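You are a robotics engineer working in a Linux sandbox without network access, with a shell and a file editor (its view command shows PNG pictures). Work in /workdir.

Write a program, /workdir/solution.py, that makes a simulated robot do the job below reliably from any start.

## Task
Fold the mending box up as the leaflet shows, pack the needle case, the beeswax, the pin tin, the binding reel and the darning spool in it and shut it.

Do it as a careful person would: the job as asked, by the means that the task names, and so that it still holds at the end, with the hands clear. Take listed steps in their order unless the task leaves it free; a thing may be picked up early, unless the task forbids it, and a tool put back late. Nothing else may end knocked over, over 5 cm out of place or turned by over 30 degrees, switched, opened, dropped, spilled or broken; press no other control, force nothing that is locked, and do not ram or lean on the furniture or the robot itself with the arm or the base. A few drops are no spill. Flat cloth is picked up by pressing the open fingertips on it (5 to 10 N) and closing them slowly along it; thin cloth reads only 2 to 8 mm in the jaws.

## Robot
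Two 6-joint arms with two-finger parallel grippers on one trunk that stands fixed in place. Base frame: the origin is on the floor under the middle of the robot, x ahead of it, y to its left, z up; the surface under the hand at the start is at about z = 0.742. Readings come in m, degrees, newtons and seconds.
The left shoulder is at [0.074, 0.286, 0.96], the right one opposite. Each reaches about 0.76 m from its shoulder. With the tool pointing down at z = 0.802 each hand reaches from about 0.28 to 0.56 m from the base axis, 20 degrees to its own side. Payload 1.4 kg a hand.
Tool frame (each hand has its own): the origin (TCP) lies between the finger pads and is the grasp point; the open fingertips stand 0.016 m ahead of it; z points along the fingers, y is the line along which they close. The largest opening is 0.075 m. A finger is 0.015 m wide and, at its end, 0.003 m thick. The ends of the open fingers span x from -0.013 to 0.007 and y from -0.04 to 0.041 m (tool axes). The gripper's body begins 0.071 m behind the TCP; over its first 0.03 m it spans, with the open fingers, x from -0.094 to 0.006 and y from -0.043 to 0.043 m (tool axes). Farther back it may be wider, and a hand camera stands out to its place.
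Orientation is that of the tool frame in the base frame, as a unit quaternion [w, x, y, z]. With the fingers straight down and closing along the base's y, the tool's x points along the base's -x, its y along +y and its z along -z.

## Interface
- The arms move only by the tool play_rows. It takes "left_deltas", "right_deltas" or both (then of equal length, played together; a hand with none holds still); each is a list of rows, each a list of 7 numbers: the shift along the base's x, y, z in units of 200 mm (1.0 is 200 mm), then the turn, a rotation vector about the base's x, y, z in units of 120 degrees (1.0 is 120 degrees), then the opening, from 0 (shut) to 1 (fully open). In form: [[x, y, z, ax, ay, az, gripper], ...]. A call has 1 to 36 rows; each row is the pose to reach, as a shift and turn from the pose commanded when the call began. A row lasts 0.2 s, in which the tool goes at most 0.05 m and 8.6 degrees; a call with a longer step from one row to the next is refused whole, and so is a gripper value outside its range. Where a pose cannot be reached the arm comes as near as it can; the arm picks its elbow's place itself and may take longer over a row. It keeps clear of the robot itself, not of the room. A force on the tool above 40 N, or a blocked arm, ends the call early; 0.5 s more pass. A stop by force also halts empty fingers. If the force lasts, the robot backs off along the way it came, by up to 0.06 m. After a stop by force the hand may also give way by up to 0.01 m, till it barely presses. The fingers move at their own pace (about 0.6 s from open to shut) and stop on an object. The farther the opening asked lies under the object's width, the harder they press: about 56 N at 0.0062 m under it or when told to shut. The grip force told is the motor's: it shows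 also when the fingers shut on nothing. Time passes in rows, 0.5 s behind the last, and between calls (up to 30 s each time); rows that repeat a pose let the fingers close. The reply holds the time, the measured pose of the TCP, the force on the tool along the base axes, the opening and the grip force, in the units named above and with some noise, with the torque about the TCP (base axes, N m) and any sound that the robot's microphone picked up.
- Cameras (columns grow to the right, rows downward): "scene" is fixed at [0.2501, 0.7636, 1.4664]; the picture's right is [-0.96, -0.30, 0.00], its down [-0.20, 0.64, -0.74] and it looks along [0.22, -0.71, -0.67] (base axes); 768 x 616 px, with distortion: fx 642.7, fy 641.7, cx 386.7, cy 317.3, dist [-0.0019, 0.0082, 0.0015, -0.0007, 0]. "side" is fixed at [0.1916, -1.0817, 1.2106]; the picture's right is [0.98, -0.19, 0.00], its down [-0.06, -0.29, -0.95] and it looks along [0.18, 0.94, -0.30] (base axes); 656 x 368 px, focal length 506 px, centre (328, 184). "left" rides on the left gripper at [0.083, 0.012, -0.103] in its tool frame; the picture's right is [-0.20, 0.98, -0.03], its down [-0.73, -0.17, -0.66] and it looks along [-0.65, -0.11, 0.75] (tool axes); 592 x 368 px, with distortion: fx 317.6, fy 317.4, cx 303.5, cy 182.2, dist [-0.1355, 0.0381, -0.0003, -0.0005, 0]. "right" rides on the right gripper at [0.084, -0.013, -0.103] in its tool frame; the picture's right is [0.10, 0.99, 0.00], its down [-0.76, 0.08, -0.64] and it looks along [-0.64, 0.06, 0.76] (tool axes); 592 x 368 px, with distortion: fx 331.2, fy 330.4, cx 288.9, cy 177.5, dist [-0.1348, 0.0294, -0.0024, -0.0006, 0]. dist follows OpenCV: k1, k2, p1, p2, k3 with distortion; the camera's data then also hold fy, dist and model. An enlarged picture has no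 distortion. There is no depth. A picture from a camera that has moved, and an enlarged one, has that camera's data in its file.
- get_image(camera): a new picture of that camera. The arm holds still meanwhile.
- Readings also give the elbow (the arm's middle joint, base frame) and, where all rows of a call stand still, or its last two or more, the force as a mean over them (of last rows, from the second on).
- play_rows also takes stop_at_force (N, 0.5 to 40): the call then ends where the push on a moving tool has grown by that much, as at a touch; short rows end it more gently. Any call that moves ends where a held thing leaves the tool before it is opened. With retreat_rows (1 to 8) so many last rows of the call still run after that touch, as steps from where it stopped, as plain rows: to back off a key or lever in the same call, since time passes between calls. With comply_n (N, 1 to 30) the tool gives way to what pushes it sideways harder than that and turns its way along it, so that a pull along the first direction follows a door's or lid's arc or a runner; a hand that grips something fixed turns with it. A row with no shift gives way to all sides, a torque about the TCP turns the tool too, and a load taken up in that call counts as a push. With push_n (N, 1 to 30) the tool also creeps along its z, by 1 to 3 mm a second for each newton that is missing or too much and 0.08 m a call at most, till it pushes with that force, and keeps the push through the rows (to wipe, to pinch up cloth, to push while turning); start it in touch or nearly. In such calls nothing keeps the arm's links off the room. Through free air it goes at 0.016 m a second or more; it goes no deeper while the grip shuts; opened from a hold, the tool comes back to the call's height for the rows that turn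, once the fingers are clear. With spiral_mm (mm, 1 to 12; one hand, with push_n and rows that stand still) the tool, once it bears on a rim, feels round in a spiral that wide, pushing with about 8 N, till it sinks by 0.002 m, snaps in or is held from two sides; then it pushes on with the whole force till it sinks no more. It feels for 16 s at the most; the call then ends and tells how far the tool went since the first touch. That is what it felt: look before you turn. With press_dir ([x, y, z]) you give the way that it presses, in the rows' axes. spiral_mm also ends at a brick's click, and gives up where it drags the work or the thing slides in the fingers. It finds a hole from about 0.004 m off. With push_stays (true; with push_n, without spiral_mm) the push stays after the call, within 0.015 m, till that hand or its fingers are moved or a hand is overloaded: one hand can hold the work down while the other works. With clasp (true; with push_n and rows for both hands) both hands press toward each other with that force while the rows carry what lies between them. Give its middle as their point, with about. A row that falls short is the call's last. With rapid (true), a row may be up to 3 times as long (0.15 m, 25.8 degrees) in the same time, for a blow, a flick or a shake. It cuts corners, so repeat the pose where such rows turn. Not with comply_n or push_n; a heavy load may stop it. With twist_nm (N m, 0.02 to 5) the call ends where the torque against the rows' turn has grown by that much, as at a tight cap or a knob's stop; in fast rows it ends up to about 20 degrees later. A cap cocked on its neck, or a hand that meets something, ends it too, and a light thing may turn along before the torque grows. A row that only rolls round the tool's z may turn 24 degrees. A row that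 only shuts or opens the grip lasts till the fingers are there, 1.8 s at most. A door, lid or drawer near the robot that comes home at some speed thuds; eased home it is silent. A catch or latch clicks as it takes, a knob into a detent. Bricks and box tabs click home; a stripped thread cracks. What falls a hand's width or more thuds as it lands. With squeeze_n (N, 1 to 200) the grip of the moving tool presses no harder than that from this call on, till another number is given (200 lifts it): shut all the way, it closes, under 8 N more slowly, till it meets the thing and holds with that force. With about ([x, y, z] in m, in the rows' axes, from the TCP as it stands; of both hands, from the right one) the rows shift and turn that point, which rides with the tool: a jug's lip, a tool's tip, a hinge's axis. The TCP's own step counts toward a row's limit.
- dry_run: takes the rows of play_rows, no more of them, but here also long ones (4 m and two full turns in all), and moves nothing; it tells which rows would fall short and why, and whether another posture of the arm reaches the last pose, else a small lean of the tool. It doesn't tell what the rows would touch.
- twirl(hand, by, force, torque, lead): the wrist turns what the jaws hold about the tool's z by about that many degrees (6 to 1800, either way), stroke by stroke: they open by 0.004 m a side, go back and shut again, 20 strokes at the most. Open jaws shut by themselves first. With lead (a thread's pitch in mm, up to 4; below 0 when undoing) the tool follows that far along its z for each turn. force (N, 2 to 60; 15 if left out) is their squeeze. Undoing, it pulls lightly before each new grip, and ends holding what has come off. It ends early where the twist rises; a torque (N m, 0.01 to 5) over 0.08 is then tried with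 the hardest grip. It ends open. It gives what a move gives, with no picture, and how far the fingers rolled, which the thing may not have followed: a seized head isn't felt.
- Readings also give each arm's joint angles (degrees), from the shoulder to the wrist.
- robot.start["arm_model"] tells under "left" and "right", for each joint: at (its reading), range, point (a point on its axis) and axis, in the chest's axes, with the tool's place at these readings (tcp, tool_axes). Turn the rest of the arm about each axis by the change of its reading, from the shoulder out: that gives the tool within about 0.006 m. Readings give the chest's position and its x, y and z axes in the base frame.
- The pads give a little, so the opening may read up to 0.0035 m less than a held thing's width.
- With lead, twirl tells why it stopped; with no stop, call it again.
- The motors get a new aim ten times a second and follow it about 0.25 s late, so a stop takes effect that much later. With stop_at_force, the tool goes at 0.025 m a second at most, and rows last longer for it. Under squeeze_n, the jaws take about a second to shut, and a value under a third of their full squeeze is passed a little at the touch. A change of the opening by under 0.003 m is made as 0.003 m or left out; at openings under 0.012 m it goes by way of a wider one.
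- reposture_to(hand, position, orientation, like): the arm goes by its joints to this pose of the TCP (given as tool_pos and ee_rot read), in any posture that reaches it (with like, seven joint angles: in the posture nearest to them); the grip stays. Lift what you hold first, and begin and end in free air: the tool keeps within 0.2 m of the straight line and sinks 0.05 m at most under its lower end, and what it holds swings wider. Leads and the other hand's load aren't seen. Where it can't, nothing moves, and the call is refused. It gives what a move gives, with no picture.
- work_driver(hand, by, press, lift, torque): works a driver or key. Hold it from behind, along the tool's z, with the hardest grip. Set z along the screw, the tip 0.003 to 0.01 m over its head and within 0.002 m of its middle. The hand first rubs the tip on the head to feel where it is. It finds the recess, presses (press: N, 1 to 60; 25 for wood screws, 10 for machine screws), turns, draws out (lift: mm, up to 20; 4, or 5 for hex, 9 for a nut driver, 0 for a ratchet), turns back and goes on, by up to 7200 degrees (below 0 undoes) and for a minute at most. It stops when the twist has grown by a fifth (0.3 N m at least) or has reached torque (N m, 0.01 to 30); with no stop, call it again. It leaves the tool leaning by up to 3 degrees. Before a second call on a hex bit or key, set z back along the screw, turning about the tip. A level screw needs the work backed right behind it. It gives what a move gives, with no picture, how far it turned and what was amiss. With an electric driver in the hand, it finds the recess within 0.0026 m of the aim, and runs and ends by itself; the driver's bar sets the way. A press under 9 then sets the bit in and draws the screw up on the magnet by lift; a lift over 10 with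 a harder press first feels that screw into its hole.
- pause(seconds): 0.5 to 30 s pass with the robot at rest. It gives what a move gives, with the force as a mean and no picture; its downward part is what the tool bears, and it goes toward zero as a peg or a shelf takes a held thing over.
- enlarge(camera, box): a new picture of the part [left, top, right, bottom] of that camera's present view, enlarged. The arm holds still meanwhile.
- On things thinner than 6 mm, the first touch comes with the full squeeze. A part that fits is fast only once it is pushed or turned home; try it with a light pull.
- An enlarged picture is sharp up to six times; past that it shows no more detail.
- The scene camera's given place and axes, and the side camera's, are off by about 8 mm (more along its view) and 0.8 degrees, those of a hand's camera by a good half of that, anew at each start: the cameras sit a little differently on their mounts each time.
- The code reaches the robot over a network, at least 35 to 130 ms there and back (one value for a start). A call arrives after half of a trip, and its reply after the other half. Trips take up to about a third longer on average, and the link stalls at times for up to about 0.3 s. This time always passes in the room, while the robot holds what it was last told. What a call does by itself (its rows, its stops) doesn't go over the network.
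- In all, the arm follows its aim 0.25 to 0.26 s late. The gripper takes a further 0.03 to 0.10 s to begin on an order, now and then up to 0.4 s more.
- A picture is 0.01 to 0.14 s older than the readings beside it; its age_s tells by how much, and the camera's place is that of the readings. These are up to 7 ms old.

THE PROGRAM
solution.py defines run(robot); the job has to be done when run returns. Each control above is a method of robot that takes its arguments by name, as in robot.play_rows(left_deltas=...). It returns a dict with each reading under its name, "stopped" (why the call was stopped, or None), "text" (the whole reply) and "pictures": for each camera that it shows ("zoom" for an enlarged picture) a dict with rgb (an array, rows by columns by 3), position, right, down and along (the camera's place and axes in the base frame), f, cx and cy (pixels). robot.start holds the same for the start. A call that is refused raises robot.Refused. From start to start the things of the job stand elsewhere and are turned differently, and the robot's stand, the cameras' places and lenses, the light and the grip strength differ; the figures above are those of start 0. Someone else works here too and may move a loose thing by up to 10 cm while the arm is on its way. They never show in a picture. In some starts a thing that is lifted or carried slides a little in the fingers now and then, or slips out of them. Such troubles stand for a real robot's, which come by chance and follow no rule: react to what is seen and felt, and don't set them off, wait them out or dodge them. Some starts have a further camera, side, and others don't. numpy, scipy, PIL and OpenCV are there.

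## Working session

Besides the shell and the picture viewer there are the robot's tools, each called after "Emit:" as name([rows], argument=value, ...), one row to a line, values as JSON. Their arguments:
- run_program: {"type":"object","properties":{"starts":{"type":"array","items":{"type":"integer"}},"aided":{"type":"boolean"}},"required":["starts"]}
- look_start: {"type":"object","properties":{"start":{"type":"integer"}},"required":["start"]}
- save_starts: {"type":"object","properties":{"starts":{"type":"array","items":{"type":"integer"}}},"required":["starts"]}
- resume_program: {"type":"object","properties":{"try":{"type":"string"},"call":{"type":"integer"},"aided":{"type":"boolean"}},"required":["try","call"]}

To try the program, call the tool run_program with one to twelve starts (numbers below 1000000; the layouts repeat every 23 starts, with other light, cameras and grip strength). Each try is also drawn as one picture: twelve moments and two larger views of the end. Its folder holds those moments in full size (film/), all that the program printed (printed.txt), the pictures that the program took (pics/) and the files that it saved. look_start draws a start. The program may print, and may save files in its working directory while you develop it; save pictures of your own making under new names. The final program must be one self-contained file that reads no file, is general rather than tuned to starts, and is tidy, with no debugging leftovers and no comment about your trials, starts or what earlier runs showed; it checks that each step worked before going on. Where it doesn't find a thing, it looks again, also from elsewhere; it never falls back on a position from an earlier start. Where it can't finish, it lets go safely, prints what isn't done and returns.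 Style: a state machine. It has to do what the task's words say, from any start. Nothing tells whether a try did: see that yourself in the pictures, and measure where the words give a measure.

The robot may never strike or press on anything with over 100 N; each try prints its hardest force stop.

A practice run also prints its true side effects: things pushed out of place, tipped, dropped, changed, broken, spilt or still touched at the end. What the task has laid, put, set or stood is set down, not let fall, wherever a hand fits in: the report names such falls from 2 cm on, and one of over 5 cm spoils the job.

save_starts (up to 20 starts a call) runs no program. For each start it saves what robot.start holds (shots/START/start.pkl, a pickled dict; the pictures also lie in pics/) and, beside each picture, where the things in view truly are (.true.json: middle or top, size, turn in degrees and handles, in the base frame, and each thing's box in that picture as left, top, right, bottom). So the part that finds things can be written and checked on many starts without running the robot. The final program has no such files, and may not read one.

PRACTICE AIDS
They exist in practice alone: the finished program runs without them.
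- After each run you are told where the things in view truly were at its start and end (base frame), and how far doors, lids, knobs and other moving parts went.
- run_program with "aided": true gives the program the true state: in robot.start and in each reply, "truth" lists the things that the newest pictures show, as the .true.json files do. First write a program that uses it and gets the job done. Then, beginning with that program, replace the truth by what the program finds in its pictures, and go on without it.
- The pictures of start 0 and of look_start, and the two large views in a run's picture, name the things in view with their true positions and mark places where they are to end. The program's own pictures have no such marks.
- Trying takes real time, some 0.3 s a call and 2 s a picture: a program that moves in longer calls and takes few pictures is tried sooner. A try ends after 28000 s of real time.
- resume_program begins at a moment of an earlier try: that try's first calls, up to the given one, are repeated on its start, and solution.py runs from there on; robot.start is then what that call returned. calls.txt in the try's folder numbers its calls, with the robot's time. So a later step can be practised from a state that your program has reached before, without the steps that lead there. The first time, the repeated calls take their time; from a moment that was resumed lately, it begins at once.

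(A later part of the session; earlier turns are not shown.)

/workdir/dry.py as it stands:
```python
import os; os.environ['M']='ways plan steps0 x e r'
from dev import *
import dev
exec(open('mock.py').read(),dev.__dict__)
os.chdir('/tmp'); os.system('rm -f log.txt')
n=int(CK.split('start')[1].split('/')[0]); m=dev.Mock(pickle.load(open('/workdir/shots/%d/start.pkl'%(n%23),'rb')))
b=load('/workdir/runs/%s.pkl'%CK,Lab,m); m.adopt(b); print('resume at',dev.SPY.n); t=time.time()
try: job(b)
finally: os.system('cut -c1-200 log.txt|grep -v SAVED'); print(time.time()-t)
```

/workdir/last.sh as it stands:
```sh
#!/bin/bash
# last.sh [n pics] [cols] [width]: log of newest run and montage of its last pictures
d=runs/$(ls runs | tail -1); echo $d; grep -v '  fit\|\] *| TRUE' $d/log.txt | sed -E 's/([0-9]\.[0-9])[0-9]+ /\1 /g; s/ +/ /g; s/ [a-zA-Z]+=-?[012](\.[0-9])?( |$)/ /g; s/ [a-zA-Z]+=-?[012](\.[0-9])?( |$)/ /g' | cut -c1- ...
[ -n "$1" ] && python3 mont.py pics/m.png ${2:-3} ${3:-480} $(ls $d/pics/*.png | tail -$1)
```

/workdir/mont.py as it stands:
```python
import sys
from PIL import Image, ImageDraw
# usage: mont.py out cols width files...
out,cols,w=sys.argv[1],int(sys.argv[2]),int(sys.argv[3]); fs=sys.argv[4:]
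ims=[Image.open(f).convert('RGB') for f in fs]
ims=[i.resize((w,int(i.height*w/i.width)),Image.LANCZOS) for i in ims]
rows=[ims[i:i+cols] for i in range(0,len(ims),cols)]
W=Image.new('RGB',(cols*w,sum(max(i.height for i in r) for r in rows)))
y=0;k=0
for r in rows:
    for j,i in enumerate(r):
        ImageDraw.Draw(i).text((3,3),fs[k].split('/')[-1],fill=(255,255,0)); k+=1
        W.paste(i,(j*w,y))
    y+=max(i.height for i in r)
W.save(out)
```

Emit:
resume_program(try="024_start18", call=55, aided=true)

```text
start 18: the program ran to its end; ended at 460 s after 209 calls; force stops 0; side effects: none; picture: runs/026_start18/film.png
truly, at the start (base frame, m): mending box middle [0.409, 0.192, 0.742], turned -49.0 degrees; needle case middle [0.517, -0.211, 0.759], turned -22.0 degrees; mending box inside top [0.41, 0.193, 0.743], turned -49.0 degrees; beeswax middle [0.515, -0.129, 0.759], turned 44.0 degrees; pin tin middle [0.575, -0.125, 0.76], turned -82.0 degrees; binding reel middle [0.665, -0.204, 0.76], turned 62.0 degrees; darning spool middle [0.608, -0.204, 0.763], turned -128.0 degrees; mending box wall top middle [0.316, 0.111, 0.742], turned to -0.0 degrees (shut 90.0, open 0.0); mending box inner wall middle [0.298, 0.095, 0.742], turned to 0.0 degrees (shut 90.0, open 0.0); mending box front wall middle [0.335, 0.127, 0.742], turned to -0.0 degrees (shut 90.0, open 0.0); mending box right front ear middle [0.408, 0.041, 0.742], turned to -0.0 degrees (shut 90.0, open 0.0); mending box left front ear middle [0.259, 0.211, 0.742], turned to -0.0 degrees (shut 90.0, open 0.0); mending box right side middle [0.483, 0.106, 0.742], turned to 0.0 degrees (shut 90.0, open 0.0); mending box left side middle [0.335, 0.277, 0.742], turned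 to 0.0 degrees (shut 90.0, open 0.0); mending box back wall middle [0.483, 0.256, 0.742], turned to -0.0 degrees (shut 90.0, open 0.0); mending box right back ear middle [0.557, 0.171, 0.742], turned to 0.0 degrees (shut 90.0, open 0.0)
truly, at the end (base frame, m): mending box middle [0.38, 0.197, 0.742], turned 21.0 degrees; needle case middle [0.517, -0.211, 0.759], turned -22.0 degrees; mending box inside top [0.38, 0.198, 0.744], turned 21.0 degrees; beeswax middle [0.515, -0.129, 0.759], turned 44.0 degrees; pin tin middle [0.575, -0.125, 0.76], turned -82.0 degrees; binding reel middle [0.665, -0.204, 0.76], turned 62.0 degrees; darning spool middle [0.608, -0.204, 0.763], turned -128.0 degrees; mending box left side middle [0.29, 0.163, 0.763], turned to 77.4 degrees (shut 90.0, open 0.0); mending box left back ear middle [0.286, 0.242, 0.768], turned to 82.9 degrees (shut 90.0, open 0.0); mending box left front ear middle [0.342, 0.099, 0.769], turned to 79.0 degrees (shut 90.0, open 0.0); mending box back wall middle [0.346, 0.289, 0.742], turned to -0.0 degrees (shut 90.0, open 0.0); mending box front wall middle [0.414, 0.107, 0.751], turned to 25.4 degrees (shut 90.0, open 0.0); mending box wall top middle [0.422, 0.086, 0.762], turned to 1.4 degrees (shut 90.0, open 0.0); mending box inner wall middle [0.43, 0.066, 0.774], turned to 1.4 degrees (shut 90.0, open 0.0); mending box left lid wing middle [0.215, 0.342, 0.742], turned to 0.3 degrees (shut 90.0, open 0.0); mending box right back ear middle [0.424, 0.294, 0.77], turned to 83.8 degrees (shut 90.0, open 0.0)
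truly, parts that move: mending box wall top turns from 90 (shut) to 0 (open) degrees: -0 at the start, -0 to 4.4 on the way, 1.4 at the end; mending box inner wall turns from 90 (shut) to 0 (open) degrees: 0 at the start, 0 to 2.5 on the way, 1.4 at the end; mending box front wall turns from 90 (shut) to 0 (open) degrees: -0 at the start, -1.2 to 56.5 on the way, 25.4 at the end; mending box right front ear turns from 90 (shut) to 0 (open) degrees: -0 at the start, -0 to 157 on the way, 79.4 at the end; mending box left front ear turns from 90 (shut) to 0 (open) degrees: -0 at the start, -0.7 to 156 on the way, 79 at the end; mending box right side turns from 90 (shut) to 0 (open) degrees: 0 at the start, 0 to 130.6 on the way, 70.4 at the end; mending box left side turns from 90 (shut) to 0 (open) degrees: 0 at the start, 0 to 130.7 on the way, 77.4 at the end; mending box back wall turns from 90 (shut) to 0 (open) degrees: -0 at the start, -1 to 1.3 on the way, -0 at the end
```

```bash
cd /workdir && N=100 ./last.sh
```

```text
runs/026_start18
[55 0s] == ear_lift left {'ear': 'rearL', 'flip': -1, 'follow': 0.35} 0.8 [ 0. -45. 2.64]
[66 106s] meet err [2.1 1.9 0.72] push [ 0. -3.5 -4. ] w 30.0 0
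[68 108s] lift err [ 1.9 1.2 -0.58] push [-0. -1.3 -3.25] w 30.0 rearL=64.3 0
[70 110s] done | TRUE [0.409, 0.192, 0.742] -49.0 0 rearL=29.4
[70 110s] == side_fold left {'ear': 'rearL', 'twist': 24, 'skew': 10, 'flip': -1, 'angle': 75} 0.9 None
[80 128s] meet err [-1.7 -0.0 0.15] push [0. 0. 0.] w 25.8 0
[82 130s] grip err [ 2.5 -2.8 8.91] push [0. 0. 0.] w 2.3 sideL=16 0
[84 133s] bend err [ 3.3 -6.8 7.03] push [0. 0. 0.] w 2.3 rearL=42.1 sideL=67.3 0
[88 138s] done | TRUE [0.433, 0.185, 0.742] -40.0 0 rearL=29.8 sideL=31.9 
[88 138s] == side_fold left {'ear': 'rearL', 'twist': 12, 'skew': -20, 'flip': -1, 'angle': 132} 0.0 None
[95 146s] meet err [-0.0 -0.5 0.93] push [0. 0. 0.] w 27.0 0
[97 148s] grip err [ 3.0 -0.0 3.99] push [0. 0. 0.] w 2.3 sideL=40.9 0
[99 152s] bend err [ 1.6 -1.9 3.65] push [0. 0. 0.] w 2.3 sideL=130.6 0
[104 174s] done | TRUE [0.427, 0.182, 0.742] -41.0 0 lid=0.1 rearL=17.9 sideL=76.3
[104 174s] SAVED rearL
[104 174s] relocate 0.3 0.2 -20
[104 174s] == carrying left {'panel': 'sideL', 'along': -40, 'twist': 0, 'skew': 0, 'flip': -1} 1.0 None
[111 184s] meet err [-0.1 0.0 0.15] push [0. 0. 0.] w 33.1 0
[113 186s] grip err [-0.5 0.0 -1.27] push [0. 0. 0.] w 2.3 0
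[117 191s] done | TRUE [0.376, 0.199, 0.742] -19.0 0 rearL=17.9 sideL=75.4 
[117 191s] == ear_lift left {'ear': 'earR', 'flip': -1, 'follow': 0.35} 0.5 [-60. -45. 5.52]
[130 213s] meet err [ 0.3 -2.5 1.67] push [ 0. 3.5 -4. ] w 30.4 0
[132 216s] lift err [ 1.5 -1.4 -6.63] push [ 0.0 1.3 -3.24] w 30.4 earR=53.8 0
[134 217s] done | TRUE [0.374, 0.203, 0.742] -17.0 0 earR=23.6 rearL=17.9 sideL=75.4
[134 217s] == side_fold right {'ear': 'earR', 'twist': 24, 'skew': 55, 'flip': 1, 'angle': 75} 0.7 None
[146 235s] meet err [ 0.0 -0.0 4.42] push [0. 0. 0.] w 26.6 0
[148 237s] grip err [-2.5 1.4 8.34] push [0. 0. 0.] w 2.3 sideR=18.1 0
[150 240s] bend err [-1. 6.1 9.7] push [0. 0. 0.] w 2.3 earR=31.9 sideR=70.1 1
[154 245s] done | TRUE [0.355, 0.198, 0.742] -8.0 0 earR=24.7 sideR=33.4 
[154 245s] == side_fold right {'ear': 'earR', 'twist': 24, 'skew': 40, 'flip': 1, 'angle': 132} 0.7 None
[159 250s] meet err [ 0.5 -0.3 1.06] push [0. 0. 0.] w 27.0 0
[161 257s] grip err [-0.5 4.5 7.13] push [0. 0. 0.] w 2.3 sideR=54.9 0
[163 260s] bend err [-2.7 4.3 3.41] push [0. 0. 0.] w 2.7 sideR=130.4 1
[168 282s] done | TRUE [0.359, 0.206, 0.742] -9.0 0 earR=13.9 sideL=75.4 sideR=77.5 
[168 282s] SAVED earR
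[168 282s] == ear_fold right {'ear': 'earL', 'follow': 0, 'tilt': 40, 'bearing': 0, 'roll': 270} 0.0 [60. 0. 1.2]
[181 306s] bend err [-11.3 8.7 3.39] push [-1.9 1.4 -0.52] w 0.0 earL=156 sideL=70.9 0
[184 309s] done | TRUE [0.359, 0.206, 0.742] -9.0 0 earL=80 earR=13.9 sideL=70.9 sideR=77.5 
[184 309s] == ear_fold right {'ear': 'earR', 'follow': 0, 'tilt': 40, 'bearing': 0, 'roll': 135} 0.5 [-60. 0. 1.2]
[197 333s] bend err [13.5 2.2 5.41] push [ 2. 1.4 -0.44] w 0.0 earR=157 sideR=68 0
[200 336s] done | TRUE [0.359, 0.206, 0.742] -9.0 0 earL=80 earR=80.4 rearL=17.9 sideL=70.9 sideR=68.1 
[200 336s] == ear_fold left {'ear': 'rearL', 'follow': 0, 'tilt': 40, 'bearing': 225, 'roll': 270} 0.6 [60. 0. 2.64]
[215 364s] bend err [-11.1 -6.8 -1.5 ] push [-1.9 -1.4 -0.67] w 0.0 rearL=161.6 0
[218 368s] done | TRUE [0.359, 0.206, 0.742] -9.0 0 earR=80.4 rearL=83 sideL=67.8 sideR=68.1 
[218 368s] relocate 0.3 0.2 20
[218 368s] == carrying left {'panel': 'sideL', 'along': -40, 'twist': 20, 'skew': 0, 'flip': 1} 0.8 None
[226 390s] meet err [-1.4 1.6 -1.41] push [0. 0. 0.] w 33.1 0
[228 396s] grip err [ 5.4 -0.2 0.32] push [0. 0. 0.] w 2.7 sideL=85.7 0
[232 402s] done | TRUE [0.377, 0.197, 0.742] 20.0 0 earL=79.9 earR=80.3 rearL=82.9 sideL=78 sideR=68.1 
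[232 402s] == ear_fold left {'ear': 'rearR', 'follow': 0, 'tilt': 20, 'bearing': 120, 'roll': 270} 0.6 [-60. 0. 3.22]
[241 422s] bend err [13.0 -5.2 1.54] push [ 1.9 -1.4 -0.76] w 0.0 rearR=163.3 0
[244 426s] done | TRUE [0.377, 0.197, 0.742] 20.0 0 earL=79.9 rearL=82.9 rearR=83.8 sideL=77.9 sideR=70.4 
[244 426s] SAVED ears
[244 426s] == rocking left {'crease': 'front', 'side': 'sideL', 'skew': 38, 'flip': 1, 'angle': 65} 0.9 None
[256 449s] meet err [ 0.7 -0.2 1.86] push [0. 0. 0.] w 27.0 0
[258 450s] grip err [ 1.0 -1.6 2.9 ] push [0. 0. 0.] w 1.9 0
[260 453s] bend err [ 1.7 -8.0 5.37] push [0. 0. 0.] w 1.9 front=56.5 top=4.4 63
[264 460s] done | TRUE [0.38, 0.197, 0.742] 21.0 0 earL=79 front=25.4 rearL=82.9 rearR=83.8 sideL=77.4 
[264 460s] SAVED front
[264 460s] Traceback (most recent call last):
 File "solution.py", line 1308, in run
 try: job(b)
 ~~~^^^
 File "solution.py", line 1304, in job
 b.roll(); save(b, 'roll')
 ~~~~~~^^
 File "solution.py", line 1283, in roll
 arm, way = self.begin(s_roll())
 ~~~~~~~~~~^^^^^^^^^^
 File "solution.py", line 1249, in begin
 if plan is None: raise Stuck('no plan for ' + step.script.__name__)
 ^^^^^^^^^^^^^^^^^^^^^^^^^^^^^^^^^^^^^^^^^^^^^^^^^^
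<run_path>.Stuck: no plan for rolling
```

```bash
cd /workdir && ls && wc -l src/*.py && cat mk.sh build.sh last.sh
```

```text
__pycache__
ba.py
build.sh
dev.py
dry.py
feas.py
flat.py
kfit.py
kfit2.py
kfit3.py
kp.py
last.sh
mk.sh
mock.py
mont.py
old
pics
plot.py
rect.py
runs
shots
solution.py
src
start0
t1.py
t2.py
top.py
tr.py
why.py
  257 src/arm.py
   84 src/base.py
  209 src/bench.py
  115 src/carton.py
   59 src/debug.py
   12 src/e.py
   94 src/plan.py
    6 src/r.py
   13 src/steps0.py
  145 src/track.py
   43 src/vision.py
  197 src/ways.py
   76 src/x.py
 1310 total
#!/bin/bash
cd /workdir; ./build.sh ways plan steps0 x e r && python3 dry.py 2>&1 | tail -${1:-30}
#!/bin/bash
# build.sh mod1 mod2 ... : dev build
cd /workdir/src; cat base.py carton.py vision.py track.py arm.py bench.py debug.py $(for m in "$@"; do echo $m.py; done) > ../solution.py; python3 -m py_compile ../solution.py
#!/bin/bash
# last.sh [n pics] [cols] [width]: log of newest run and montage of its last pictures
d=runs/$(ls runs | tail -1); echo $d; grep -v '  fit\|\] *| TRUE' $d/log.txt | sed -E 's/([0-9]\.[0-9])[0-9]+ /\1 /g; s/ +/ /g; s/ [a-zA-Z]+=-?[012](\.[0-9])?( |$)/ /g; s/ [a-zA-Z]+=-?[012](\.[0-9])?( |$)/ /g' | cut -c1-220 | tail -${N:-70}; tail -5 $d/printed.txt
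[ -n "$1" ] && python3 mont.py pics/m.png ${2:-3} ${3:-480} $(ls $d/pics/*.png | tail -$1)
```

```bash
cd /workdir && cat src/base.py src/carton.py src/vision.py src/track.py
```

```text
import itertools
import math
from collections import namedtuple

import numpy as np
import cv2
from scipy.optimize import least_squares
from scipy.spatial.distance import cdist
from scipy.spatial.transform import Rotation as Rot

DEG = math.pi / 180
MM = 0.001
UP = np.array([0.0, 0.0, 1.0])


def vec(*a):
    return np.array(a, float)


def unit(v):
    v = np.asarray(v, float)
    return v / np.linalg.norm(v)


def rot(v):
    """Rotation matrix of a rotation vector."""
    return cv2.Rodrigues(np.asarray(v, float))[0]


def rotvec(R):
    return Rot.from_matrix(R).as_rotvec()


def pose(R=None, p=(0, 0, 0)):
    T = np.eye(4)
    if R is not None:
        T[:3, :3] = R
    T[:3, 3] = p
    return T


def inv(T):
    return pose(T[:3, :3].T, -T[:3, :3].T @ T[:3, 3])


def apply(T, P):
    return np.asarray(P, float) @ T[:3, :3].T + T[:3, 3]


def turn_about(point, axis, angle):
    R = rot(np.asarray(axis, float) * angle)
    return pose(R, point - R @ point)


def blend(A, B, t):
    return pose(rot(rotvec(B[:3, :3] @ A[:3, :3].T) * t) @ A[:3, :3], A[:3, 3] + t * (B[:3, 3] - A[:3, 3]))


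def apart(A, B):
    """Distance and angle between two poses."""
    return np.linalg.norm(A[:3, 3] - B[:3, 3]), np.linalg.norm(rotvec(B[:3, :3] @ A[:3, :3].T))


def shifted(T, d):
    return pose(T[:3, :3], T[:3, 3] + np.asarray(d, float))


def aimed(z, x):
    """Tool orientation with the fingers along z and the camera side as near to x as can be."""
    z, x = unit(z), np.asarray(x, float)
    x = unit(x - z * (z @ x))
    return np.column_stack([x, np.cross(z, x), z])


def heading(T):
    return math.atan2(T[1, 0], T[0, 0])


def wrap(angle):
    return (angle + math.pi) % (2 * math.pi) - math.pi


class Stuck(Exception):
    """A step cannot be carried out as things stand."""


# ---------------------------------------------------------------------------------------------
# The carton: rigid panels on creases. Flat coordinates in mm: x to the right, y toward the lid.
# ---------------------------------------------------------------------------------------------

THICK = 3 * MM
HALF_W, HALF_D, WALL = 91.5, 76.55, 43.3
PANELS = {}


def add_panel(name, parent, hinge, away, outline, creases):
    """`creases` numbers the sides of the outline that are folds rather than cuts."""
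    PANELS[name] = dict(parent=parent, hinge=vec(*hinge, 0) * MM, axis=np.cross(vec(*away, 0), UP),
                        outline=np.array(outline, float) * MM, creases=creases)


def add_pair(name, parent, hinge, away, outline, creases):
    for side, m in (('L', vec(-1, 1)), ('R', vec(1, 1))):
        add_panel(name + side, parent if parent in PANELS else parent + side, hinge * m, away * m, outline * m, creases)


def mirrored(*half):
    return list(half) + [(-x, y) for x, y in reversed(half)]


add_panel('floor', None, (0, 0), (0, 1), mirrored((91.5, -76.55), (91.5, 76.55)), (0, 1, 2, 3))
add_pair('side', 'floor', (91.5, 0), (1, 0), [(91.5, -73.2), (134.9, -73.2), (134.9, 73.2), (91.5, 73.2)], (0, 2, 3))
add_pair('ear', 'side', (114, -73.2), (0, -1), [(94.8, -73.2), (94.8, -130), (123, -130), (133, -109.8), (133, -73.2)], (4,))
add_pair('rear', 'side', (114, 73.2), (0, 1), [(133, 73.2), (133, 103.5), (123, 124), (95, 124), (95, 73.2)], (4,))
add_panel('front', 'floor', (0, -76.55), (0, -1), mirrored((93.1, -119.8), (93.1, -76.55)), (1, 3))
add_panel('top', 'front', (0, -119.8), (0, -1), mirrored((89.3, -126.5), (89.3, -119.8)), (1, 3))
add_panel('inner', 'top', (0, -126.5), (0, -1),
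          mirrored((32.7, -168.4), (35.2, -171.4), (65.6, -171.4), (68.1, -168.4), (85.8, -168.4), (89.3, -126.5)), (5,))
add_panel('back', 'floor', (0, 76.55), (0, 1), mirrored((91.9, 76.55), (91.9, 119.7)), (1, 3))
add_panel('lid', 'back', (0, 119.7), (0, 1), mirrored((88.4, 119.7), (88.4, 263.2)), (0, 1, 2, 3))
add_pair('wing', 'lid', (87, 191), (1, 0), [(88.4, 126.3), (95.3, 128.3), (101.1, 132.3), (108.2, 140), (115.4, 150.9),
                                            (122.3, 164.9), (122.3, 243), (88.4, 256.2)], (7,))
add_panel('flap', 'lid', (0, 263.2), (0, 1), mirrored((82.8, 263.2), (70.6, 298.4)), (3,))
SLOT = np.array([(32.2, -72.9), (32.2, -68.4), (68.6, -68.4), (68.6, -72.9)]) * MM
NAMES = list(PANELS)


def cut_points(spacing=4 * MM):
    """Points along all cut edges, with their outward normals and their panel's number."""
    found = []
    loops = [(i, p['outline'], p['creases'], 1) for i, p in enumerate(PANELS.values())]
    for index, outline, creases, outward in loops + [(0, SLOT * (m, 1), (), -1) for m in (1, -1)]:
        sense = outward * np.sign(cv2.contourArea(outline.astype(np.float32), True))
        for k, (a, b) in enumerate(zip(outline, np.roll(outline, -1, 0))):
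            length = np.linalg.norm(b - a)
            if k not in creases and length > 6 * MM:
                t = (b - a) / length
                for s in np.linspace(2.5 * MM, length - 2.5 * MM, int(length / spacing)):
                    found.append([*(a + s * t), 0, sense * t[1], -sense * t[0], 0, index])
    found = np.array(found)
    return found[:, :3], found[:, 3:6], found[:, 6].astype(int)


CUT_AT, CUT_OUT, CUT_OF = cut_points()


def within(polygon, P):
    a, b = polygon, np.roll(polygon, -1, 0)
    x, y = P[:, :1], P[:, 1:2]
    spans = (a[:, 1] > y) != (b[:, 1] > y)
    return (spans & (x < a[:, 0] + (y - a[:, 1]) * (b[:, 0] - a[:, 0]) / (b[:, 1] - a[:, 1] + 1e-12))).sum(1) % 2 == 1


class Carton:
    """The pose of the floor's middle, and each crease's angle in degrees."""

    def __init__(self, T, angles=None):
        self.T = T
        self.angles = dict.fromkeys(NAMES[1:], 0.0)
        self.angles.update(angles or {})
        frames = {'floor': T}
        for name in NAMES[1:]:
            p = PANELS[name]
            frames[name] = frames[p['parent']] @ turn_about(p['hinge'], p['axis'], self.angles[name] * DEG)
        self.frame = frames
        self.stack = np.array(list(frames.values()))

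    def __getitem__(self, name):
        return self.angles[name]

    def bent(self, **angles):
        return Carton(self.T, {**self.angles, **angles})

    def placed(self, T):
        return Carton(T, self.angles)

    def at(self, x, y, z=0.0, panel='floor'):
        return apply(self.frame[panel], vec(x, y, z) * MM)

    def along(self, x, y, z=0.0, panel='floor'):
        return self.frame[panel][:3, :3] @ vec(x, y, z)

    def carry(self, index, flat):
        """Where flat points on the numbered panels are."""
        F = self.stack[index]
        return np.einsum('nij,nj->ni', F[:, :3, :3], flat) + F[:, :3, 3]

    def hides(self, eye, P, own):
        """Which points lie behind another panel than their own."""
        hidden = np.zeros(len(P), bool)
        for i, panel in enumerate(PANELS.values()):
            back = inv(self.stack[i])
            e, Q = apply(back, eye), apply(back, P)
            face = np.sign(e[2]) * THICK / 2
            k = np.where(((Q[:, 2] - face) * np.sign(e[2]) < -0.6 * MM) & (own != i))[0]
            if len(k):
                hit = Q[k] + (e - Q[k]) * ((face - Q[k, 2]) / (e[2] - Q[k, 2]))[:, None]
                hidden[k] |= within(panel['outline'], hit)
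        return hidden


class View:
    """A picture with its lens and the camera's pose (x right, y down, z along)."""

    def __init__(self, pic):
        self.rgb = np.asarray(pic['rgb'])
        self.h, self.w = self.rgb.shape[:2]
        axes = np.column_stack([pic['right'], pic['down'], pic['along']])
        self.T = pose(Rot.from_matrix(axes).as_matrix(), pic['position'])
        self.f = vec(pic['f'], pic.get('fy', pic['f']))
        self.c = vec(pic['cx'], pic['cy']) - 0.5
        self.dist = np.array(pic.get('dist', np.zeros(5)), float)

    def project(self, P, T=None):
        """Pixels of points; nan for those outside the lens's field."""
        T = self.T if T is None else T
        Q = (np.asarray(P, float) - T[:3, 3]) @ T[:3, :3]
        z = np.where(Q[..., 2] > 0.01, Q[..., 2], np.nan)
        x, y = Q[..., 0] / z, Q[..., 1] / z
        k1, k2, p1, p2, k3 = self.dist
        r = x * x + y * y
        g = np.where(r < 2.5, 1 + r * (k1 + r * (k2 + r * k3)), np.nan)
        u = x * g + 2 * p1 * x * y + p2 * (r + 2 * x * x)
        v = y * g + p1 * (r + 2 * y * y) + 2 * p2 * x * y
        return np.stack([u, v], -1) * self.f + self.c

    def rays(self, U):
        K = np.array([[self.f[0], 0, self.c[0]], [0, self.f[1], self.c[1]], [0, 0, 1]])
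        xy = cv2.undistortPoints(np.asarray(U, float).reshape(-1, 1, 2), K, self.dist).reshape(-1, 2)
        return np.c_[xy, np.ones(len(xy))] @ self.T[:3, :3].T

    def inside(self, U, margin=3):
        return (U[..., 0] > margin) & (U[..., 0] < self.w - 1 - margin) & (U[..., 1] > margin) & (U[..., 1] < self.h - 1 - margin)


def sample(image, U):
    """Bilinear values of an image at pixels of any shape; 0 outside."""
    flat = np.nan_to_num(U.reshape(-1, 2), nan=-9).astype(np.float32)
    n = len(flat)
    flat = np.vstack([flat, np.zeros((1024 - n % 1024, 2), np.float32)]).reshape(-1, 1024, 2)
    out = cv2.remap(image, flat, None, cv2.INTER_LINEAR)
    return out.reshape((-1,) + image.shape[2:])[:n].reshape(U.shape[:-1] + image.shape[2:])


class Shot(View):
    """A view made ready for finding the carton's edges. `slack` is the doubt in its pose (rad, m)."""

    def __init__(self, pic, T=None, balls=None, slack=(0.1 * DEG, 0.5 * MM)):
        super().__init__(pic)
        self.T = self.T if T is None else T
        self.balls, self.slack = balls, np.repeat(slack, 3)
        self.colour = cv2.GaussianBlur(self.rgb.astype(np.float32), (0, 0), 0.8)
        self.pale = self.colour @ np.float32([0, 0.3, 0.7])
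        bright = self.colour.max(2)
        dark = (bright < 0.36 * np.percentile(bright, 90)).astype(np.uint8)
        size = max(9, int(self.f[0] / 160) | 1)
        self.dark = cv2.dilate(cv2.erode(dark, np.ones((size + 6, size + 6))), np.ones((size + 18, size + 18)))

    def behind_robot(self, P, eye):
        if self.balls is None:
            return np.zeros(len(P), bool)
        centre, radius = self.balls[:, :3] - eye, self.balls[:, 3] + 3 * MM
        keep = np.linalg.norm(centre, axis=1) > radius + 0.02
        centre, radius = centre[keep], radius[keep]
        far = np.linalg.norm(P - eye, axis=1, keepdims=True)
        t = (P - eye) / far @ centre.T
        return (((centre ** 2).sum(1) - t ** 2 < radius ** 2) & (t > 0) & (t < far + radius)).any(1)

    def edges(self, box, T, panels):
        """The cut edges in sight: panel numbers, flat points, pixels, outward normals, and whether it must get darker outward."""
        eye = T[:3, 3]
        k = np.where(np.isin(CUT_OF, [NAMES.index(name) for name in panels]))[0]
        index, R = CUT_OF[k], box.stack[CUT_OF[k], :3, :3]
        toward = eye - box.carry(index, CUT_AT[k])
        toward /= np.linalg.norm(toward, axis=1, keepdims=True)
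        facing = (toward * R[:, :, 2]).sum(1)
        flat = CUT_AT[k] + np.sign(facing)[:, None] * UP * THICK / 2
        P, out = box.carry(index, flat), np.einsum('nij,nj->ni', R, CUT_OUT[k])
        U = self.project(P, T)
        t = self.project(P + np.cross(R[:, :, 2], out) * MM, T) - U
        length = np.linalg.norm(t, axis=1)
        n = t[:, ::-1] * (1, -1) / (length[:, None] + 1e-9)
        n *= np.sign((n * (self.project(P + out * MM, T) - U)).sum(1))[:, None]
        darker = ((toward * out).sum(1) > 0.25) | (P[:, 2] < box.T[2, 3] + 5 * MM)
        ok = self.inside(U, 6) & (sample(self.dark, U) == 0) & (length > 0.25 * MM * self.f[0] / np.linalg.norm(P - eye, axis=1))
        ok[ok] = ~box.hides(eye, P[ok], index[ok]) & ~self.behind_robot(P[ok], eye)
        return index[ok], flat[ok], U[ok], n[ok], darker[ok]

    def contrast(self, U, n, darker, offsets):
        """The step in colour across an edge, at each offset along its normal, and the brightness there."""
        steps = np.r_[offsets[0] - 0.5, offsets, offsets[-1] + 0.5]
        C = sample(self.colour, U[:, None] + n[:, None] * steps[None, :, None])
        D = C[:, :-2] - C[:, 2:]
        D = np.where(darker[:, None], D @ vec(0, 0.3, 0.7), np.abs(D).max(2))
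        D[(C[:, :-2].min(2) == 0) | (C[:, 2:].min(2) == 0)] = 0
        return D, C[:, 1:-1].mean(2) + 20

    def match(self, box, T, panels, radius):
        """For each edge point in sight the nearest strong edge of the picture."""
        index, flat, U, n, darker = self.edges(box, T, panels)
        s = np.arange(-radius, radius + 0.1, 0.5)
        D, level = self.contrast(U, n, darker, s)
        i, j = np.arange(len(U)), np.clip((np.sqrt(np.maximum(D, 0)) * (1 - 0.5 * (s / radius) ** 2)).argmax(1), 1, len(s) - 2)
        for _ in range(3):
            j = np.clip(j + np.stack([D[i, j - 1], D[i, j] + 1e-6, D[i, j + 1]]).argmax(0) - 1, 1, len(s) - 2)
        a, b, c = D[i, j - 1], D[i, j], D[i, j + 1]
        offset = s[j] + 0.5 * np.clip(0.5 * (a - c) / np.minimum(a - 2 * b + c, -1e-6), -1, 1)
        return dict(index=index, flat=flat, pixel=U + n * offset[:, None], normal=n, strong=b > 0.025 * level[i, j])

    def misses(self, box, T, found):
        return np.nan_to_num(((self.project(box.carry(found['index'], found['flat']), T) - found['pixel']) * found['normal']).sum(1), nan=9)

    def swing_onto(self, box, span):
        """The turn of the camera, within `span` degrees, that best lays the flat blank on the picture."""
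        b = cv2.GaussianBlur(np.log(self.pale + 12), (0, 0), 3)
        G = np.dstack([cv2.Sobel(b, -1, 1, 0), cv2.Sobel(b, -1, 0, 1)]) / 8
        G = (G / (np.linalg.norm(G, axis=2, keepdims=True) + 0.02) * (1 - self.dark[..., None])).astype(np.float32)
        index, flat, _, n, _ = self.edges(box, self.T, NAMES)
        P, n = box.carry(index, flat)[::2], n[::2]
        turns = np.mgrid[-span:span + 0.1:0.8, -span:span + 0.1:0.8, -span:span + 0.1:2].reshape(3, -1).T
        R = Rot.from_rotvec(turns * DEG).as_matrix()
        score = -(sample(G, self.project(apply(inv(self.T), P) @ R, np.eye(4))) * n).sum((1, 2))
        return self.T @ pose(R[score.argmax()])


def fit(box, shots, panels=NAMES, place=(0, 0, 0, 0, 0, 0), creases=None, radii=(8, 5, 3, 2)):
    """Fit the carton to its edges in the shots.

    `place` is the doubt in its pose (turns, then shifts, in its own axes) and `creases` that in each free angle.
    Returns the carton, the cameras' poses, and for each shot the edges that were looked for, marked 'good' where met.
    """
    creases = creases or {}
    spread = np.r_[place, list(creases.values()), np.concatenate([shot.slack for shot in shots])]
    own = 6 + len(creases)

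    def carton(x):
        x = x * spread
        return Carton(box.T @ pose(rot(x[:3]), x[3:6]), {**box.angles, **{c: box[c] + d for c, d in zip(creases, x[6:own])}})

    def cameras(x):
        return [shot.T @ pose(rot(c[:3]), c[3:]) for shot, c in zip(shots, (x * spread)[own:].reshape(-1, 6))]

    def misses(model, poses):
        return np.concatenate([shot.misses(model, T, f) for shot, T, f in zip(shots, poses, found)])

    x, free = np.zeros(len(spread)), np.where(spread > 0)[0]
    for radius in radii:
        model, poses = carton(x), cameras(x)
        found = [shot.match(model, T, panels, radius) for shot, T in zip(shots, poses)]
        strong = np.concatenate([f['strong'] for f in found])
        r = misses(model, poses)
        nudged = [(k, x + 1e-3 * np.eye(len(x))[k]) for k in free]
        J = np.array([(misses(carton(y), poses) if k < own else misses(model, cameras(y))) - r for k, y in nudged]).T / 1e-3
        step = np.zeros(len(free))
        for scale in (radius, radius / 2, radius / 4, radius / 4):
            w = strong / (1 + ((r + J @ step) / scale) ** 2) / max(1.0, radius / 3) ** 2
            step = -np.linalg.solve(J.T @ (J * w[:, None]) + np.eye(len(free)), J.T @ (w * r) + x[free])
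        x[free] += step
    model, poses = carton(x), cameras(x)
    for shot, T, f in zip(shots, poses, found):
        f['good'] = f['strong'] & (np.abs(shot.misses(model, T, f)) < 1.2)
    return model, poses, found


def share(found):
    """How many of the edge points were met, and what part of all they are."""
    good = np.concatenate([f['good'] for f in found])
    return good.sum(), good.sum() / max(len(good), 1)


def search_blank(shot, height, cell=3 * MM):
    """The flat blank's pose on a level plane, searched for over the whole table."""
    Y, X = np.meshgrid(np.arange(-0.6, 0.9, cell), np.arange(-0.1, 1.1, cell))
    U = shot.project(np.stack([X, Y, np.full_like(X, height)], -1))
    b = cv2.GaussianBlur(np.log(sample(shot.pale, U) + 12), (0, 0), 1.5)
    G = np.dstack([cv2.Sobel(b, -1, 0, 1), cv2.Sobel(b, -1, 1, 0)]) / 8
    G = G / (np.linalg.norm(G, axis=2, keepdims=True) + 0.015) * (shot.inside(U, 8) & (sample(shot.dark, U) == 0))[..., None]
    spectrum, best = np.fft.rfft2(G, axes=(0, 1)), (-np.inf, None)
    for yaw in np.arange(-180, 180, 2) * DEG:
        R, pattern = rot(UP * yaw), np.zeros(G.shape)
        ij = np.round(CUT_AT @ R.T / cell).astype(int)
        pattern[ij[:, 0], ij[:, 1]] = -(CUT_OUT @ R.T)[:, :2]
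        score = np.fft.irfft2((spectrum * np.conj(np.fft.rfft2(pattern, axes=(0, 1)))).sum(2), X.shape)
        k = np.unravel_index(score.argmax(), X.shape)
        if score[k] > best[0]:
            best = score[k], Carton(pose(R, (X[k], Y[k], height)))
    return best[1]
```

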